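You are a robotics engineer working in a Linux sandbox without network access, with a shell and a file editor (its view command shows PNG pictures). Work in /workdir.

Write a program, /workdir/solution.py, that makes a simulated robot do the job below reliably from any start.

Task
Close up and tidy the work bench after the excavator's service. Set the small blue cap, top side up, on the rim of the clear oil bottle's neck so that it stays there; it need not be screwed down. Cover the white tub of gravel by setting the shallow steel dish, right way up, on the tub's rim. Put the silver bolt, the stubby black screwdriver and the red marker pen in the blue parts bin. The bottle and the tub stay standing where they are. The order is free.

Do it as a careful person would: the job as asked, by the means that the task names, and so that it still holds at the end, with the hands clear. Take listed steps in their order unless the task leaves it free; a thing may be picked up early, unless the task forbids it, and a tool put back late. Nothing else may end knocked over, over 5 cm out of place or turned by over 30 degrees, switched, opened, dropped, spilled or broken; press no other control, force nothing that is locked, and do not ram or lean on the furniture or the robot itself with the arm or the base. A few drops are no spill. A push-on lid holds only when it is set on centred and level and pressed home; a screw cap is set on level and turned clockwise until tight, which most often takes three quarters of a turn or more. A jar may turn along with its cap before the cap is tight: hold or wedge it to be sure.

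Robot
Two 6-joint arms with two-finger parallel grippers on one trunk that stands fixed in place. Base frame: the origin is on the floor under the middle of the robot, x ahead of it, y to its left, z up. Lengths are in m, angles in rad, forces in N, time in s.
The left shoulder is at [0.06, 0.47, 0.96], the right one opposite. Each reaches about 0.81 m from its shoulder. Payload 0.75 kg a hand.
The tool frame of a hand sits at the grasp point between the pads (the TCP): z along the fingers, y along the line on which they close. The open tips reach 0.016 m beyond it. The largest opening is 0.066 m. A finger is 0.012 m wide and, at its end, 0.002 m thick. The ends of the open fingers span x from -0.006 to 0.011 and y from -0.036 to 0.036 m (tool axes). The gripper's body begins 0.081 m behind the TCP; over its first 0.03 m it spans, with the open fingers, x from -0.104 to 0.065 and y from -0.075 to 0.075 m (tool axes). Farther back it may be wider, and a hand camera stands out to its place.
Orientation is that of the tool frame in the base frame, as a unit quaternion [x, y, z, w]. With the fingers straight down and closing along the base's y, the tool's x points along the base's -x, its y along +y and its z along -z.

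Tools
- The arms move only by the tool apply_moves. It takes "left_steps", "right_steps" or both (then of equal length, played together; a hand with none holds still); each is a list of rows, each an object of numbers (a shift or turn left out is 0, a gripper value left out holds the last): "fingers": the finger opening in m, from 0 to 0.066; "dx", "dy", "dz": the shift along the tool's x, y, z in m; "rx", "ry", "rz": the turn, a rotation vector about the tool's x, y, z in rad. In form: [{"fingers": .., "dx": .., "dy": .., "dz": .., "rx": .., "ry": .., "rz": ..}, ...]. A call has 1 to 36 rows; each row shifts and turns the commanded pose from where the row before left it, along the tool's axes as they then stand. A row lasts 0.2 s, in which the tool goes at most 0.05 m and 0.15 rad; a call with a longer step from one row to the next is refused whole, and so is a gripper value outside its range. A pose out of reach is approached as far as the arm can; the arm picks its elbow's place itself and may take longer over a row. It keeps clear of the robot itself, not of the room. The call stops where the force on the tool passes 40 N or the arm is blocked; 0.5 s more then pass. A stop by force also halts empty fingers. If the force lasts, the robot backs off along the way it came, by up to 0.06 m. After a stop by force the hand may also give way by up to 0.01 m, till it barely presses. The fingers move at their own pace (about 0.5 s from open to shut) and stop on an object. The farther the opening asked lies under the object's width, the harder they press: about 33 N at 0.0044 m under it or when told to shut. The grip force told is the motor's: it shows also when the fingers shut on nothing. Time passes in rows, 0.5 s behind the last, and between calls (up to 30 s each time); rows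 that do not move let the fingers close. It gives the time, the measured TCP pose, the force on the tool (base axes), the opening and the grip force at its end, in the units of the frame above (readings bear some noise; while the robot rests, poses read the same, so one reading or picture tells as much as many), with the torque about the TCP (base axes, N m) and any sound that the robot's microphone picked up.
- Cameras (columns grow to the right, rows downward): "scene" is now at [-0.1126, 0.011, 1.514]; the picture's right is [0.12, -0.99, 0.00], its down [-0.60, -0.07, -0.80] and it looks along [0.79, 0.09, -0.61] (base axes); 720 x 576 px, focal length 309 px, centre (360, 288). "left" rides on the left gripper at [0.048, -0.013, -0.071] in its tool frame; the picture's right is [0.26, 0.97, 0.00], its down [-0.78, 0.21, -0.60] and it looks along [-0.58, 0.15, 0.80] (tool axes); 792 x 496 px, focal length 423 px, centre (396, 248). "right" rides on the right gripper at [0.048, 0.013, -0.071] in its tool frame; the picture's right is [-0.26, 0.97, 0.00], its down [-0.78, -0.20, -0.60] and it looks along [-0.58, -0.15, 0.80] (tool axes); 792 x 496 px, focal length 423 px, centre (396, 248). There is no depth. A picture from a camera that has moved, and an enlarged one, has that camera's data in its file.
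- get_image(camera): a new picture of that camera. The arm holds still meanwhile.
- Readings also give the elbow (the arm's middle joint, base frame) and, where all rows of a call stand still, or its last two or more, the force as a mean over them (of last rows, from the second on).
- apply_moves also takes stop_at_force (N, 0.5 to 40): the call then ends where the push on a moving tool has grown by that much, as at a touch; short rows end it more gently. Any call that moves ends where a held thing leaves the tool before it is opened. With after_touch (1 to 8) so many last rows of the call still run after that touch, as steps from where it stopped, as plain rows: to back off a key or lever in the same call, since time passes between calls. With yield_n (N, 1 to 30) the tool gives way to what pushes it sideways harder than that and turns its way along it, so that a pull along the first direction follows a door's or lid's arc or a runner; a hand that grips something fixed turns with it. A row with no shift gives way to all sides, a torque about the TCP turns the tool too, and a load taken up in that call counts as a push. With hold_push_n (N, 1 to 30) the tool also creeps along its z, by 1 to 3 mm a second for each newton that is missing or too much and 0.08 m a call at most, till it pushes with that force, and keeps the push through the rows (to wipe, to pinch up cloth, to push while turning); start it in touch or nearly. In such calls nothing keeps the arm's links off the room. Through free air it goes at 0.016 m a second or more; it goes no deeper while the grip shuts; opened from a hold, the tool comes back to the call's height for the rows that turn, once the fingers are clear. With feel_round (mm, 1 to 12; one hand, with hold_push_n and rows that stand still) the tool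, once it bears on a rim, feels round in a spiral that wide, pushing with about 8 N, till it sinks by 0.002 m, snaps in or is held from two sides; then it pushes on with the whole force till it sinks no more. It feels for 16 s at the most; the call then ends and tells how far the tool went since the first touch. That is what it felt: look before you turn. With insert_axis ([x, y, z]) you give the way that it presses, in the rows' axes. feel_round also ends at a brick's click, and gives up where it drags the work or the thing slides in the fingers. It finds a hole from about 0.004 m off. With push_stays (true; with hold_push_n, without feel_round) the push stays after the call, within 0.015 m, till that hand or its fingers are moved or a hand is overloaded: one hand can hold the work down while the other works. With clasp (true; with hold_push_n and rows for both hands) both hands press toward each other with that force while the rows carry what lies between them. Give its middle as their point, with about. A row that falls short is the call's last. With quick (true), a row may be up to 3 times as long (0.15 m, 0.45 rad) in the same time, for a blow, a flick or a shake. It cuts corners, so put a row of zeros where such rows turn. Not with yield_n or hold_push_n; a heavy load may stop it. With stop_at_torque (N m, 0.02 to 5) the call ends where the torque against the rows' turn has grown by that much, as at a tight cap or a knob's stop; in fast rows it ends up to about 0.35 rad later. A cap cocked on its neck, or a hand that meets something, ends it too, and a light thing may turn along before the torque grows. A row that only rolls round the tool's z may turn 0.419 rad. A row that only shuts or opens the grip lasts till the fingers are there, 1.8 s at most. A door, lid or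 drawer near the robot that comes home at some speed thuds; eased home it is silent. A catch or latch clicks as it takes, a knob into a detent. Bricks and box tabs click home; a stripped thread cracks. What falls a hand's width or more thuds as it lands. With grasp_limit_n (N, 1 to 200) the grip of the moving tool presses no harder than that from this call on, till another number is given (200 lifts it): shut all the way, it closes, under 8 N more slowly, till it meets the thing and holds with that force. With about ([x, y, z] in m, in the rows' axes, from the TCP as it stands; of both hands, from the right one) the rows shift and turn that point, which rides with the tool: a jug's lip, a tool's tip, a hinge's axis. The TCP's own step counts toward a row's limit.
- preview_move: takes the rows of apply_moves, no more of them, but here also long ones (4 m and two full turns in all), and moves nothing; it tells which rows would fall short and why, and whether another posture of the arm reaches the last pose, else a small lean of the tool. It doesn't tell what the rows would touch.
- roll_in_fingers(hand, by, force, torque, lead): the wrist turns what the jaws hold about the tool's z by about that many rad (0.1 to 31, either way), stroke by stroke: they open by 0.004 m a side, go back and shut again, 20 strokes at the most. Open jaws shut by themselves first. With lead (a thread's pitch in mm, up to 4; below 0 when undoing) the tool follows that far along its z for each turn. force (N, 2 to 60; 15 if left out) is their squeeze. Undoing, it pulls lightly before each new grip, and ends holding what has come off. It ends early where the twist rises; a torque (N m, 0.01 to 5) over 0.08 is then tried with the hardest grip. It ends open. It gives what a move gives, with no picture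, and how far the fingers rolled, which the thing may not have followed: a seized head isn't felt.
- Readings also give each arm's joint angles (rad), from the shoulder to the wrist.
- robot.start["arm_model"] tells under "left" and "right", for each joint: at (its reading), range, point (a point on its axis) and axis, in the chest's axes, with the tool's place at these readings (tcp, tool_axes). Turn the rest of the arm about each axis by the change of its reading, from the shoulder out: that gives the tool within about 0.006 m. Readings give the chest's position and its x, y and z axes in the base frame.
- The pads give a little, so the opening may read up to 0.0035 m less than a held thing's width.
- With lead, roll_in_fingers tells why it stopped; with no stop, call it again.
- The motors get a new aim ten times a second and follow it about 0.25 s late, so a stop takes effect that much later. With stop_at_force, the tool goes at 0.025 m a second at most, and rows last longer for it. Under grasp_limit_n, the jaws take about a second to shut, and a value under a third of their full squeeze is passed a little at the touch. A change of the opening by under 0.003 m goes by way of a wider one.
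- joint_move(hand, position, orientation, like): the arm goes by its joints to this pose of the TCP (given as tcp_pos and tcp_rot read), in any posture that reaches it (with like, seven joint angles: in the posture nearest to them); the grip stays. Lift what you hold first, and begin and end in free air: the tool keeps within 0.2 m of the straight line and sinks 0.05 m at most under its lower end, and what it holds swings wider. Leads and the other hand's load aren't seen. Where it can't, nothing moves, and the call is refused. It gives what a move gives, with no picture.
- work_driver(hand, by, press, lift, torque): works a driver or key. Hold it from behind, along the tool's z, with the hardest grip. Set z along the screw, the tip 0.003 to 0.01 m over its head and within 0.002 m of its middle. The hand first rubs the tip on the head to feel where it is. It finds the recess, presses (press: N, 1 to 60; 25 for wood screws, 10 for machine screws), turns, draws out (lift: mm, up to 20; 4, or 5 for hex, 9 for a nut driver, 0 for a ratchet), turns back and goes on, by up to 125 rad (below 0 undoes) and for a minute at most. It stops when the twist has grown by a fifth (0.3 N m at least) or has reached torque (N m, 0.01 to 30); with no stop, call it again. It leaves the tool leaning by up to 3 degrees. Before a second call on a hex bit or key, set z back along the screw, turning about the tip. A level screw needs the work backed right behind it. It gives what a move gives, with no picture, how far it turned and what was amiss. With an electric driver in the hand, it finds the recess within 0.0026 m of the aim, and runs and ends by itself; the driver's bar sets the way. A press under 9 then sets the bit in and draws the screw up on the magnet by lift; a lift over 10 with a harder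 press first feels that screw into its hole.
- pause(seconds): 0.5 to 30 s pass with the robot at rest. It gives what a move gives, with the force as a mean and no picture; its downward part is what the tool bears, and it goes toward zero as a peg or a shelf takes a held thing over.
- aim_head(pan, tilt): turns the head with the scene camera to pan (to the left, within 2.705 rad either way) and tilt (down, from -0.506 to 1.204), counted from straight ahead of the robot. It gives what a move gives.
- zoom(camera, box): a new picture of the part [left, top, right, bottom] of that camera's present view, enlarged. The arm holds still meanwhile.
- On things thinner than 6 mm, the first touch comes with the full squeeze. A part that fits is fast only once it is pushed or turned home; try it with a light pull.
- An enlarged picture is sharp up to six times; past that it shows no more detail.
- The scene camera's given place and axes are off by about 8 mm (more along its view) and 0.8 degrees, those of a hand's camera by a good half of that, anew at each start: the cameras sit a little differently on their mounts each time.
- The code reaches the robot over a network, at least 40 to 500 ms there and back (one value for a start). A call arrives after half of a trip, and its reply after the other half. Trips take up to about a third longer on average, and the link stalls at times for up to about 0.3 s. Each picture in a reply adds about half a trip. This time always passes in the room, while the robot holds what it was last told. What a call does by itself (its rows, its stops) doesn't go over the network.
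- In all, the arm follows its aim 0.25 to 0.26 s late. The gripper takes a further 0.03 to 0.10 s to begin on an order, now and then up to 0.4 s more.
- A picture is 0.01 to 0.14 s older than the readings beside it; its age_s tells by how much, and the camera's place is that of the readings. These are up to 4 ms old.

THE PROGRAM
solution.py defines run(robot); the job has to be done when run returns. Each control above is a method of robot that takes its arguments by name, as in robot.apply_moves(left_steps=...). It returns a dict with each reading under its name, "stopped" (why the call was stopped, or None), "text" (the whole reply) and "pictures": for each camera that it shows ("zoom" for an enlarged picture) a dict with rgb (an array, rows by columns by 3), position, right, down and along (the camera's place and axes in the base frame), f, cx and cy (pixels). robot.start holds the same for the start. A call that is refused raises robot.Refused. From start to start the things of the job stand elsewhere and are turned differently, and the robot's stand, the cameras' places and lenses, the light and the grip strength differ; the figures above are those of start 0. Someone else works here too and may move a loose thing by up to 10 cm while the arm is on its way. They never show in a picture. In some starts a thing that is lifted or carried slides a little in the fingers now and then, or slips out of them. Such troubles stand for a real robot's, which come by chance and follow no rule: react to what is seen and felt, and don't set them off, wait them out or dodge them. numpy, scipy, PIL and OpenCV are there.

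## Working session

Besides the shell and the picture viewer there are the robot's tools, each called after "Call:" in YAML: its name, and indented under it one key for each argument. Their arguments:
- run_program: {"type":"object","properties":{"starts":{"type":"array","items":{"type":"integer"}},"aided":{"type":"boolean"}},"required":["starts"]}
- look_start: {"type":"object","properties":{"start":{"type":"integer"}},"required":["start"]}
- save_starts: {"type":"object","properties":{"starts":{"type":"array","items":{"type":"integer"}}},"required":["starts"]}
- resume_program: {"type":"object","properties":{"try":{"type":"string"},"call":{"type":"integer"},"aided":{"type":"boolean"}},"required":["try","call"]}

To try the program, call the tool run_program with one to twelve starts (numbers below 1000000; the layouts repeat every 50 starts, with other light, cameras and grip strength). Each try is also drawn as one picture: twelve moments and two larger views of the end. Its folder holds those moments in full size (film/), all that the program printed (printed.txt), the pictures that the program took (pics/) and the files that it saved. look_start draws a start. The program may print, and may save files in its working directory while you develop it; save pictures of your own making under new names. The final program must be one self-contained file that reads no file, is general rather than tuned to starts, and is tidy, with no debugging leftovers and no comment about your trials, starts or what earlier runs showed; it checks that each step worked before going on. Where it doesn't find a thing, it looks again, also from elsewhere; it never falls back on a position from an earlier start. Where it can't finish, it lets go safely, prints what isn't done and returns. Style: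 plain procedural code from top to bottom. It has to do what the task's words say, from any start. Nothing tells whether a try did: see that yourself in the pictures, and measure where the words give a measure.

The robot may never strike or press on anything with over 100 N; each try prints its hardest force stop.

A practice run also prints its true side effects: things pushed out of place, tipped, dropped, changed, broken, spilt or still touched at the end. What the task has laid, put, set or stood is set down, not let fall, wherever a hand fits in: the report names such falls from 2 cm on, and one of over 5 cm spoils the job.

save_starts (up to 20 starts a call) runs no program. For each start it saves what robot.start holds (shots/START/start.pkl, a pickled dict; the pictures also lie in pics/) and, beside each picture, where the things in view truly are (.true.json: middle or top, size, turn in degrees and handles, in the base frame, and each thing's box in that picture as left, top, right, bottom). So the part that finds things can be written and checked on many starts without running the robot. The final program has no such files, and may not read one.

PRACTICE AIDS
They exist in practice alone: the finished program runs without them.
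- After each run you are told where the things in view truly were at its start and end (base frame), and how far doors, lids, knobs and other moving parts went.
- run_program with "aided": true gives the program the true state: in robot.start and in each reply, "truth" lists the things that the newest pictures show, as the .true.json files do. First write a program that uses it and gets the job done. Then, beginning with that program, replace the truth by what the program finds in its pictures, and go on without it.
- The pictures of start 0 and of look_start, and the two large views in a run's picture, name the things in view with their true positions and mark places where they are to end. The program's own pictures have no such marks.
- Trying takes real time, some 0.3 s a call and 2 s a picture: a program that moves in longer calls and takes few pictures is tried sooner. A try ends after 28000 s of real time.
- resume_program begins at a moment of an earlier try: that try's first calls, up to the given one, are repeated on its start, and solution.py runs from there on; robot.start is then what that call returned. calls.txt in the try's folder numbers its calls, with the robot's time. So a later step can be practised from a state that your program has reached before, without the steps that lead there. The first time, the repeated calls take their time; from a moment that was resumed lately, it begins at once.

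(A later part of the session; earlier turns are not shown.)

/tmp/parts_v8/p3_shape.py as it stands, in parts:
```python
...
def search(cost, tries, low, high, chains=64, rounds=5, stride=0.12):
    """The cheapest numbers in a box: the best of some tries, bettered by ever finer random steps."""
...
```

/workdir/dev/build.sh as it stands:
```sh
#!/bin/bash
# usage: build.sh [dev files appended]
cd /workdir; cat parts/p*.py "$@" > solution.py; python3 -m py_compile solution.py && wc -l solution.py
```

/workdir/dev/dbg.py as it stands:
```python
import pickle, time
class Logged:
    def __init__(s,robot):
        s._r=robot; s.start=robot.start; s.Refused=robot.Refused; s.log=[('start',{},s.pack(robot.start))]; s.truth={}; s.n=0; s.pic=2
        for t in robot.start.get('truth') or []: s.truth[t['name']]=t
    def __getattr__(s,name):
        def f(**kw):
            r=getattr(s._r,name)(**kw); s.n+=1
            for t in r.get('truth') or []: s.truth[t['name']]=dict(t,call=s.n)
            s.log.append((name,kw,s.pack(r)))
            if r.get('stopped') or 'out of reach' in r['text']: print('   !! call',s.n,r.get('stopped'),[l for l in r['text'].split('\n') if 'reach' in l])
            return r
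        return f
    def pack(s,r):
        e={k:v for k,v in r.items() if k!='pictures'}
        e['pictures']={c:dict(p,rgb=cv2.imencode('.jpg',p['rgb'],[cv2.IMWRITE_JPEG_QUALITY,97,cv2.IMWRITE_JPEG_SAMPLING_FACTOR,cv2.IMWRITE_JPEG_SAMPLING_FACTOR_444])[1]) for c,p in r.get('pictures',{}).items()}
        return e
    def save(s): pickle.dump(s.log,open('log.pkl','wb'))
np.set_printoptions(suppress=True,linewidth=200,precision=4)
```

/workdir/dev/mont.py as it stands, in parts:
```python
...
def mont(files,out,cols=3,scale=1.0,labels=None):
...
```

```bash
cd /workdir && cat parts/p6_job.py
```

```text
# ---------------------------------------------------------------- looking around

# Where the left hand looks at the bench from above: its place, lean and roll. The right hand mirrors it.
SWEEP = (([0.33, 0.42, 1.17], 0, 0), ([0.5, 0.4, 1.17], 0.3, 1.5), ([0.5, 0.1, 1.17], 0.6, -1.0),
         ([0.42, 0.2, 1.17], 0.2, 2.6), ([0.42, 0.25, 1.17], 0.2, -1.4))
UPPER_ARM_BOX = block((-0.04, 0.1, 2), (-0.04, 0.04, 2), (0, 0.34, 2))
FOREARM_BOX = block((-0.04, 0.33, 2), (-0.045, 0.045, 2), (-0.04, 0.04, 2))


def travel(S, hand, q):
    if not np.isfinite(q).all():
        raise Trouble(f"a place is out of the {hand} arm's reach")
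    for posture, pace in zip((*plan_way(S, hand, q), q), (0.5, 1.0, 0.5)):
        move_to(S, hand, posture, pace)


def park(S):
    """Bring both arms out of the way; one that meets something tries again from higher up."""
    for hand in HANDS:
        home = joints_for(hand, frame([0.3, SHOULDER[hand][1], 1.19], pointing(0, 0, 0)))
        if miss(S, hand, home) > 0.02:
            try:
                travel(S, hand, home)
            except Trouble:
                lift(S, hand, LIFT)
                travel(S, hand, home)


def tie_in(S, shot, reach):
    tie = tie_to_map(S, shot, reach)
    if tie:
        S.ties.append(tie)
        refit_calibration(S)


def look(S, hand):
    """A view from a hand's camera, which also betters the calibration."""
    shot = hand_shot(S, hand)
    tie_in(S, shot, 15)
    return sight(S, shot)


def glance(S, name):
    """The scene camera's view of a thing's surroundings, without what the arms and their load cover."""
    middle = project(true_camera(S, S.scene), S.things[name][:3, 3] + size_of(name)[2] / 2 * UP)
    left, top = np.clip(middle / 4 + [-90, 72], 0, [540, 432])
    shot = scene_shot(S, [int(left)], [int(top)])
    for hand in HANDS:
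        upper, fore, _, tool = link_frames(hand, true_joints(S, hand))
        fingers = np.concatenate([finger_points(FINGER, side, finger_gap(S, hand)) for side in (-1, 1)])
        for pose, points in ((upper, UPPER_ARM_BOX), (fore, FOREARM_BOX), (tool, GRIPPER), (tool, fingers),
                             (tool, np.r_[S.load, [PAD]])):
            shot.seen &= ~outline_mask(true_camera(S, shot), carry(pose, points), shot.seen.shape, 8)
    return sight(S, shot)


def sweep(S, hand):
    """Shots of a hand's half of the bench from above."""
    side, shots = np.sign(SHOULDER[hand][1]), []
    set_fingers(S, hand, OPEN)
    for place, lean, roll in SWEEP:
        place = np.multiply(place, [1, side, 1])
        move_to(S, hand, joints_for(hand, frame(place, pointing(bearing(hand, place), lean, roll * side))), 1.0)
        shots.append(hand_shot(S, hand))
    park(S)
    return shots


def calibrate(S):
    """Fit the cameras and the arms' joints to one another by the bench's mottling; gives the hands' views."""
    park(S)
    S.reply = S.robot.aim_head(pan=0.0, tilt=0.77)
    S.scene, shots = scene_shot(S), []
    draw_map(S)
    for hand in HANDS:
        own = sweep(S, hand)
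        for shot in own:
            tie_in(S, shot, 60)
        S.fingertips.append(fingertip_pixels(S, own))
        shots += own
    draw_map(S)
    S.ties = [tie for tie in (tie_to_map(S, shot, 6) for shot in shots) if tie]
    refit_calibration(S)
    return [sight(S, shot) for shot in shots]


def survey(S, views=()):
    """With the arms out of the way, see in the scene camera's picture where everything is now."""
    park(S)
    S.scene, S.surveyed = scene_shot(S), S.reply["time"]
    draw_map(S)
    view = sight(S, S.scene)
    for name in LARGE + RODS + ("cap",):
        if name in S.things and support(S, name) != "bin":
            fit = expect(S, view, name)
            if fit.there and support(S, name) == "bench":
                note(S, name, fit.pose)
            elif fit.gone and not find_on_bench(S, [view], name) and support(S, name) == "bench":
                # A thing that is missing may lie on its goal and hide it.
                if all(other in S.things for other in GOALS if GOALS[other] == name):
                    del S.things[name]
        elif name not in S.things and name != S.held and not find_on_bench(S, [view], name):
            find_on_bench(S, views, name)


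def inspect(S, goal, hand=None):
    """Look from close by at what lies in or on a goal; a hand that is not there yet goes there and back."""
    place = S.things[goal][:3, 3] + (SEAT_Z[goal] - BENCH_Z + 0.15) * UP
    arm = hand or min(HANDS, key=lambda arm: length(place - SHOULDER[arm]))
    like = true_joints(S, arm) if hand else solve_joints(arm, frame(place, pointing(bearing(arm, place), 0.4, 0)))
    posture = plan_look(S, arm, goal, np.clip(like, JOINT_LOW, JOINT_HIGH))
    travel(S, arm, posture)
    set_fingers(S, arm, OPEN)
    view = look(S, arm)
    if goal == "bin":
        track(S, view, goal)
        find_in_bin(S, view)
    else:
        find_on_rim(S, view, next(name for name in GOALS if GOALS[name] == goal))
    park(S)


def seek(S, name):
    """Look from elsewhere for a thing that the scene camera does not show."""
    if GOALS.get(name) in S.things:
        inspect(S, GOALS[name])
    if name not in S.things:
        find_on_bench(S, [sight(S, shot) for hand in HANDS for shot in sweep(S, hand)], name)
    if name not in S.things:
        raise Trouble(f"the {name} is nowhere to be seen")


# ---------------------------------------------------------------- moving a thing

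MOST_DETOURS = 4


def check_grip(S, plan):
    if finger_gap(S, plan.hand) < EMPTY:
        raise Trouble(f"the {plan.name} has slipped out of the fingers")


def check_unmoved(S, view, name, tolerance):
    fit = expect(S, view, name)
    if fit.gone or fit.there and displacement(name, fit.pose, S.things[name]) > tolerance:
        raise Trouble(f"the {name} has moved")


def grasp(S, plan):
    """Go to a thing, looking at it on the way, and shut the fingers on it."""
    hand, name = plan.hand, plan.name
    set_fingers(S, hand, plan.opening)
    for _ in range(3):
        former = S.things[name]
        if not grip_cost(S, name, grip_space(S, name), hand, (former @ plan.grip)[None], plan.opening)[0] < BLOCKED:
            raise Trouble(f"the {name} needs another grip")
        travel(S, hand, before_grip(hand, former @ plan.grip))
        if not track(S, look(S, hand), name):
            del S.things[name]
            raise Trouble(f"the {name} is not where it was")
        if displacement(name, S.things[name], former) < 0.006:
            break
    tool = S.things[name] @ plan.grip
    hover(S, hand, tool, PAD)
    check_unmoved(S, sight(S, hand_shot(S, hand)), name, 0.008)
    if lower(S, hand, tool[2, 3], 0.005) > 0.005:
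        raise Trouble(f"the fingers do not get down round the {name}")
    set_fingers(S, hand, 0)
    if not GRIPS[name].width[0] < finger_gap(S, hand) < GRIPS[name].width[1]:
        raise Trouble(f"the {name} is not between the fingers")


def pick_up(S, plan):
    hand, name = plan.hand, plan.name
    grasp(S, plan)
    S.held, S.sources[name] = name, S.things.pop(name)
    plan.hold = shifted(plan.hold, (true_tool(S, hand) - S.sources[name] @ plan.grip)[2, 3] * UP)
    S.load = carry(np.linalg.inv(plan.hold), surface_points(name))
    lift(S, hand, LIFT)
    check_load(S, plan)


def check_load(S, plan):
    """Make sure that a thing is still held; what has to go on a rim is also measured in the fingers."""
    check_grip(S, plan)
    if plan.name not in RODS:
        see_load(S, sight(S, hand_shot(S, plan.hand)), plan)


def drawn_in(hand, tool, distance):
    """A pose a little nearer to the shoulder: a hand that bears on something drifts outward."""
    return shifted(tool, -distance * heading(bearing(hand, tool[:3, 3])))


def centre_cap(S, plan, inward):
    """Steer the cap over or onto the neck, with both in one picture; gives the tool's height at the rim."""
    hand = plan.hand
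    for _ in range(4):
        view = sight(S, hand_shot(S, hand))
        cap, seen = see_load(S, view, plan)
        neck = standing(*S.things["bottle"][:2, 3], 0, SEAT_Z["bottle"] + SINK)
        fit = fit_pose(screened(view, {"cap": cap}), "neck", neck, 0.005 * np.eye(3, 6))
        if not seen or fit.share < 0.15 or fit.score < SEEN_FROM["neck"]:
            raise Trouble("the cap and the neck are not both in sight")
        before = true_tool(S, hand)
        target = drawn_in(hand, shifted(before, fit.pose[:3, 3] - cap[:3, 3]), inward)
        if before[2, 3] < target[2, 3] + 0.001:
            follow(S, hand, at_height(hand, true_joints(S, hand), target[2, 3] + 0.012), 0.4)
        lower(S, hand, target[2, 3] + 0.004, 0.012)
        take_aim(S, hand, target, np.linalg.inv(plan.hold)[:3, 3], 0.0004)
        after = true_tool(S, hand)
        if length((after - before)[:3, 3]) < 0.001 or after[2, 3] < target[2, 3] - 0.005:
            break
    return target[2, 3]


def put_down(S, plan):
    hand, name, goal = plan.hand, plan.name, plan.goal
    if goal not in (*S.things, "bench"):
        raise Trouble(f"the {goal} is out of sight")
    plan_placing(S, plan)
    travel(S, hand, arc(hand, plan.target @ plan.hold, BIN_HEIGHT + 0.015 if goal == "bin" else LIFT + SINK)[0])
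    check_load(S, plan)
    tool, middle = plan.target @ plan.hold, np.linalg.inv(plan.hold)[:3, 3]
    if goal == "bin":
        check_unmoved(S, glance(S, goal), goal, 0.008)
        descend(S, hand, tool, 0.05, middle)
    if goal != "bench":
        check_unmoved(S, glance(S, goal), goal, 0.008 if goal == "bin" else 0.004)
    if goal in ("bin", "bench"):
        hover(S, hand, tool, middle)
        seated = lower(S, hand, tool[2, 3] - 0.001, 0.005) + fall_height(name, goal, plan.target) < MOST_FALL
    else:
        hover(S, hand, drawn_in(hand, shifted(tool, SINK * UP), 0.0025), middle)
        if name == "cap":
            seated = any(lower(S, hand, centre_cap(S, plan, inward) - 0.006, 0.004) < 0.0025
                         for inward in (0.001, 0.002, 0))
        else:
            seated = 0.002 < lower(S, hand, tool[2, 3] - 0.02, 0.006) < 0.047
    if not seated:
        raise Trouble(f"the {name} does not come to rest where it should")
    check_grip(S, plan)
    let_go(S, plan)
    S.things[name] = plan.target
    S.dropped.discard(name)


def let_go(S, plan):
    set_fingers(S, plan.hand, np.clip(finger_gap(S, plan.hand), GRIPS[plan.name].opening, OPEN))
    S.held, S.load = None, NO_LOAD
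    lift(S, plan.hand, LIFT)


def deliver(S, plan):
    """Put a held thing at its goal; if that does not work, on a free spot of the bench."""
    for goal in [plan.goal] * 3 + ["bench"] * 2:
        if goal != plan.goal:
            plan.goal, plan.then = goal, None
        try:
            return put_down(S, plan)
        except Trouble as trouble:
            check_grip(S, plan)
            print(f"Trying again: {trouble}.")
            lift(S, plan.hand, 0.025)
            survey(S)
            check_load(S, plan)
    raise Trouble(f"there is no place for the {plan.name}")


def give_up(S, plan):
    """Empty the hand; what it still holds is set back where it was taken from."""
    try:
        if S.held and finger_gap(S, plan.hand) > EMPTY:
            tool = S.sources[plan.name] @ plan.grip
            travel(S, plan.hand, arc(plan.hand, tool, LIFT)[0])
            lower(S, plan.hand, tool[2, 3], 0.012)
    finally:
        if S.held and finger_gap(S, plan.hand) <= EMPTY:
            S.dropped.add(plan.name)
        let_go(S, plan)


def transfer(S, plan):
    try:
        pick_up(S, plan)
        deliver(S, plan)
    except Trouble as trouble:
        print(f"Starting over: {trouble}.")
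        S.failures[plan.hand].append(solve_joints(plan.hand, S.sources[plan.name] @ plan.grip))
        return give_up(S, plan)
    if plan.goal == "bench":
        S.detours[plan.name] += 1
    else:
        inspect(S, plan.goal, plan.hand)


def make_room(S, name, cost):
    """Slide the bin away from a part that lies close by its wall, once at the most; tells whether that was tried."""
    if name not in RODS or S.bin_slid:
        return False
    plan = plan_slide(S, name)
    afterwards = {**S.things, "bin": shifted(S.things["bin"], plan.shift)}
    if plan.cost > BLOCKED or cost_among(S, name, afterwards) > 0.7 * min(cost, BLOCKED):
        return False
    try:
        grasp(S, plan)
        S.bin_slid = True
        move_to(S, plan.hand, solve_joints(plan.hand, shifted(true_tool(S, plan.hand), plan.shift)), 0.2, 0.01)
        note(S, "bin", shifted(S.things["bin"], plan.shift))
    finally:
        let_go(S, plan)
    return True


def bring(S, name, may_wait):
    """Get a thing to its goal; it may wait if that is hard, or easier once the others are out of the way."""
    for _ in range(4):
        if S.reply["time"] > S.surveyed:
            survey(S)
        for needed in (GOALS[name], name):
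            if needed not in S.things:
                seek(S, needed)
        if is_done(S, name):
            return
        if S.detours[name] > MOST_DETOURS:
            raise Trouble(f"the {name} keeps ending on the bench")
        S.sources[name] = S.things[name]
        plan = choose_transfer(S, name)
        if may_wait and plan.cost > EASY:
            if plan.cost > TIGHT or cost_among(S, name, all_else_done(S, name)) < 0.7 * plan.cost:
                return
        if plan.cost > TIGHT and make_room(S, name, plan.cost):
            continue
        if plan.cost > BLOCKED:
            raise Trouble(f"the {name} is hard to get at")
        transfer(S, plan)


# ---------------------------------------------------------------- the job

def run(robot):
    S = SimpleNamespace(robot=robot, reply=robot.start, lag={hand: np.zeros(6) for hand in HANDS},
                        calibration=np.zeros(len(CALIBRATION_SPREAD)), ties=[], fingertips=[],
                        things={}, sources={}, held=None, load=NO_LOAD, dropped=set(), bin_slid=False,
                        detours=dict.fromkeys(GOALS, 0), failures={hand: [] for hand in HANDS})
    try:
        survey(S, calibrate(S))
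        for may_wait, name in itertools.product((True, False, False), GOALS):
            try:
                bring(S, name, may_wait)
            except Trouble as trouble:
                print(f"Left for later: {trouble}.")
        park(S)
    except Trouble as trouble:
        print(f"Stopped: {trouble}.")
    undone = [f"the {name} has not been set down at the {goal}" for name, goal in GOALS.items()
              if name in S.dropped or not is_done(S, name)]
    print("Not done: " + "; ".join(undone) + "." if undone else "All done.")
```

```bash
cd /workdir && ls runs/027_start113 runs/027_start113/pics | head -120; ls runs/027_start114/pics | tail -30; cat dev/mont.py
```

```text
runs/027_start113:
calls.txt
film
film.png
pics
printed.txt
solution.py

runs/027_start113/pics:
000_left.json
000_left.png
000_right.json
000_right.png
000_scene.json
000_scene.png
004_zoom.json
004_zoom.png
005_zoom.json
005_zoom.png
006_zoom.json
006_zoom.png
007_zoom.json
007_zoom.png
008_zoom.json
008_zoom.png
009_zoom.json
009_zoom.png
010_zoom.json
010_zoom.png
011_zoom.json
011_zoom.png
014_left.json
014_left.png
016_left.json
016_left.png
019_left.json
019_left.png
022_left.json
022_left.png
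025_left.json
025_left.png
030_right.json
030_right.png
032_right.json
032_right.png
035_right.json
035_right.png
038_right.json
038_right.png
041_right.json
041_right.png
043_zoom.json
043_zoom.png
045_zoom.json
045_zoom.png
046_zoom.json
046_zoom.png
047_zoom.json
047_zoom.png
048_zoom.json
048_zoom.png
049_zoom.json
049_zoom.png
050_zoom.json
050_zoom.png
051_zoom.json
051_zoom.png
057_left.json
057_left.png
064_left.json
064_left.png
077_zoom.json
077_zoom.png
079_zoom.json
079_zoom.png
097_left.json
097_left.png
100_zoom.json
100_zoom.png
101_zoom.json
101_zoom.png
102_zoom.json
102_zoom.png
103_zoom.json
103_zoom.png
104_zoom.json
104_zoom.png
105_zoom.json
105_zoom.png
106_zoom.json
106_zoom.png
107_zoom.json
107_zoom.png
112_left.json
112_left.png
121_left.json
121_left.png
135_zoom.json
135_zoom.png
137_zoom.json
137_zoom.png
155_left.json
155_left.png
157_zoom.json
157_zoom.png
158_zoom.json
158_zoom.png
159_zoom.json
159_zoom.png
160_zoom.json
160_zoom.png
161_zoom.json
161_zoom.png
162_zoom.json
162_zoom.png
163_zoom.json
163_zoom.png
164_zoom.json
164_zoom.png
169_left.json
286_right.json
286_right.png
290_right.json
290_right.png
291_zoom.json
291_zoom.png
298_right.json
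298_right.png
307_right.json
307_right.png
318_right.json
318_right.png
326_right.json
326_right.png
328_zoom.json
328_zoom.png
329_zoom.json
329_zoom.png
330_zoom.json
330_zoom.png
331_zoom.json
331_zoom.png
332_zoom.json
332_zoom.png
333_zoom.json
333_zoom.png
334_zoom.json
334_zoom.png
335_zoom.json
335_zoom.png
import sys,cv2,numpy as np
def mont(files,out,cols=3,scale=1.0,labels=None):
    ims=[]
    for i,f in enumerate(files):
        im=cv2.imread(f) if isinstance(f,str) else f
        im=cv2.resize(im,None,fx=scale,fy=scale,interpolation=cv2.INTER_AREA if scale<1 else cv2.INTER_CUBIC)
        lab=labels[i] if labels else (f if isinstance(f,str) else str(i))
        im=im.copy()
        cv2.putText(im,lab[-40:],(3,14),0,0.45,(0,0,0),3);cv2.putText(im,lab[-40:],(3,14),0,0.45,(0,255,255),1)
        ims.append(im)
    h=max(i.shape[0] for i in ims);w=max(i.shape[1] for i in ims)
    rows=(len(ims)+cols-1)//cols
    M=np.zeros((rows*h,cols*w,3),np.uint8)
    for k,im in enumerate(ims):
        M[k//cols*h:k//cols*h+im.shape[0],k%cols*w:k%cols*w+im.shape[1]]=im
    cv2.imwrite(out,M)
if __name__=='__main__':
    mont(sys.argv[4:],sys.argv[1],int(sys.argv[2]),float(sys.argv[3]))
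```

```bash
cd /workdir && cat > dev/insp.py <<'E'
"""Montage of the inspection pictures (hand picture followed by a full survey) of runs."""
import sys,glob,os,re
sys.path.insert(0,'/workdir/dev')
from mont import mont
files=[];labs=[]
for run in sys.argv[1:]:
    fs=sorted(glob.glob(f'/workdir/runs/{run}/pics/*.png'),key=lambda f:int(os.path.basename(f).split('_')[0]))
    pick=[]
    for i,f in enumerate(fs):
        if re.search('left|right',os.path.basename(f)) and len(fs)>i+8 and all('zoom' in g for g in fs[i+1:i+9]):
            pick.append(f)
    pick=pick[2:][-3:]
    files+=pick;labs+=[run+' '+os.path.basename(f) for f in pick]
mont(files,'/workdir/view/m.png',3,0.6,labs)
E
python3 dev/insp.py 027_start113 027_start114
```

```text
(no output)
```

View /workdir/view/m.png

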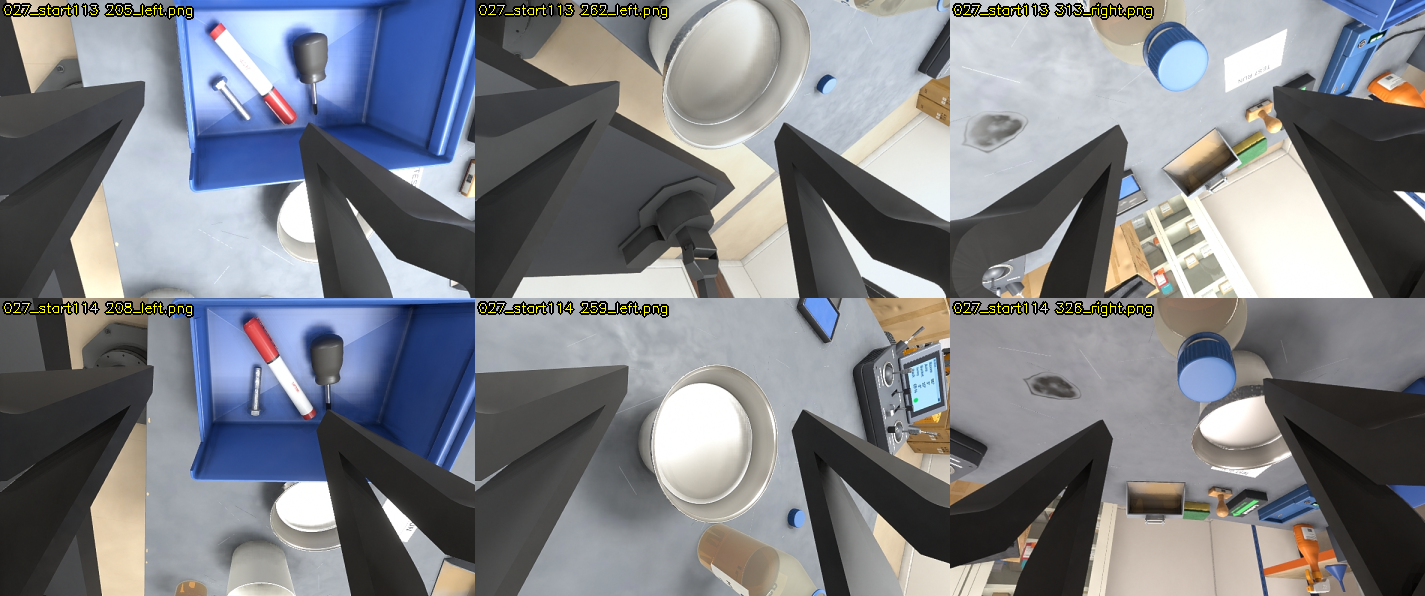

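```bash
cd /workdir && cp solution.py /tmp/solution_clean_v9.py && cp -r parts /tmp/parts_v9 && cat dev/notes.sh && dev/build.sh dev/dbg.py dev/trace.py
```

```text
#!/bin/bash
# noteworthy lines of runs
for d in runs/$1*; do echo "== $d"; grep -E "!!|Trying|Starting|Left for|Stopped|Not done|miss [0-9]|GONE|NOT FOUND|Traceback|Error|^PLAN.* (bench|[1-9][0-9]+\.[0-9] \[)|load .* False| gap 0.000" $(ls $d/trace.txt $d/printed.txt 2>/dev/null | tail -1) | grep -v "^ *[0-9]* find [a-z]* 0 " | sed -E 's/ T\[.*//; s/\(the readings.*//' | cut -c1-${2:-130}; done
1894 solution.py
```

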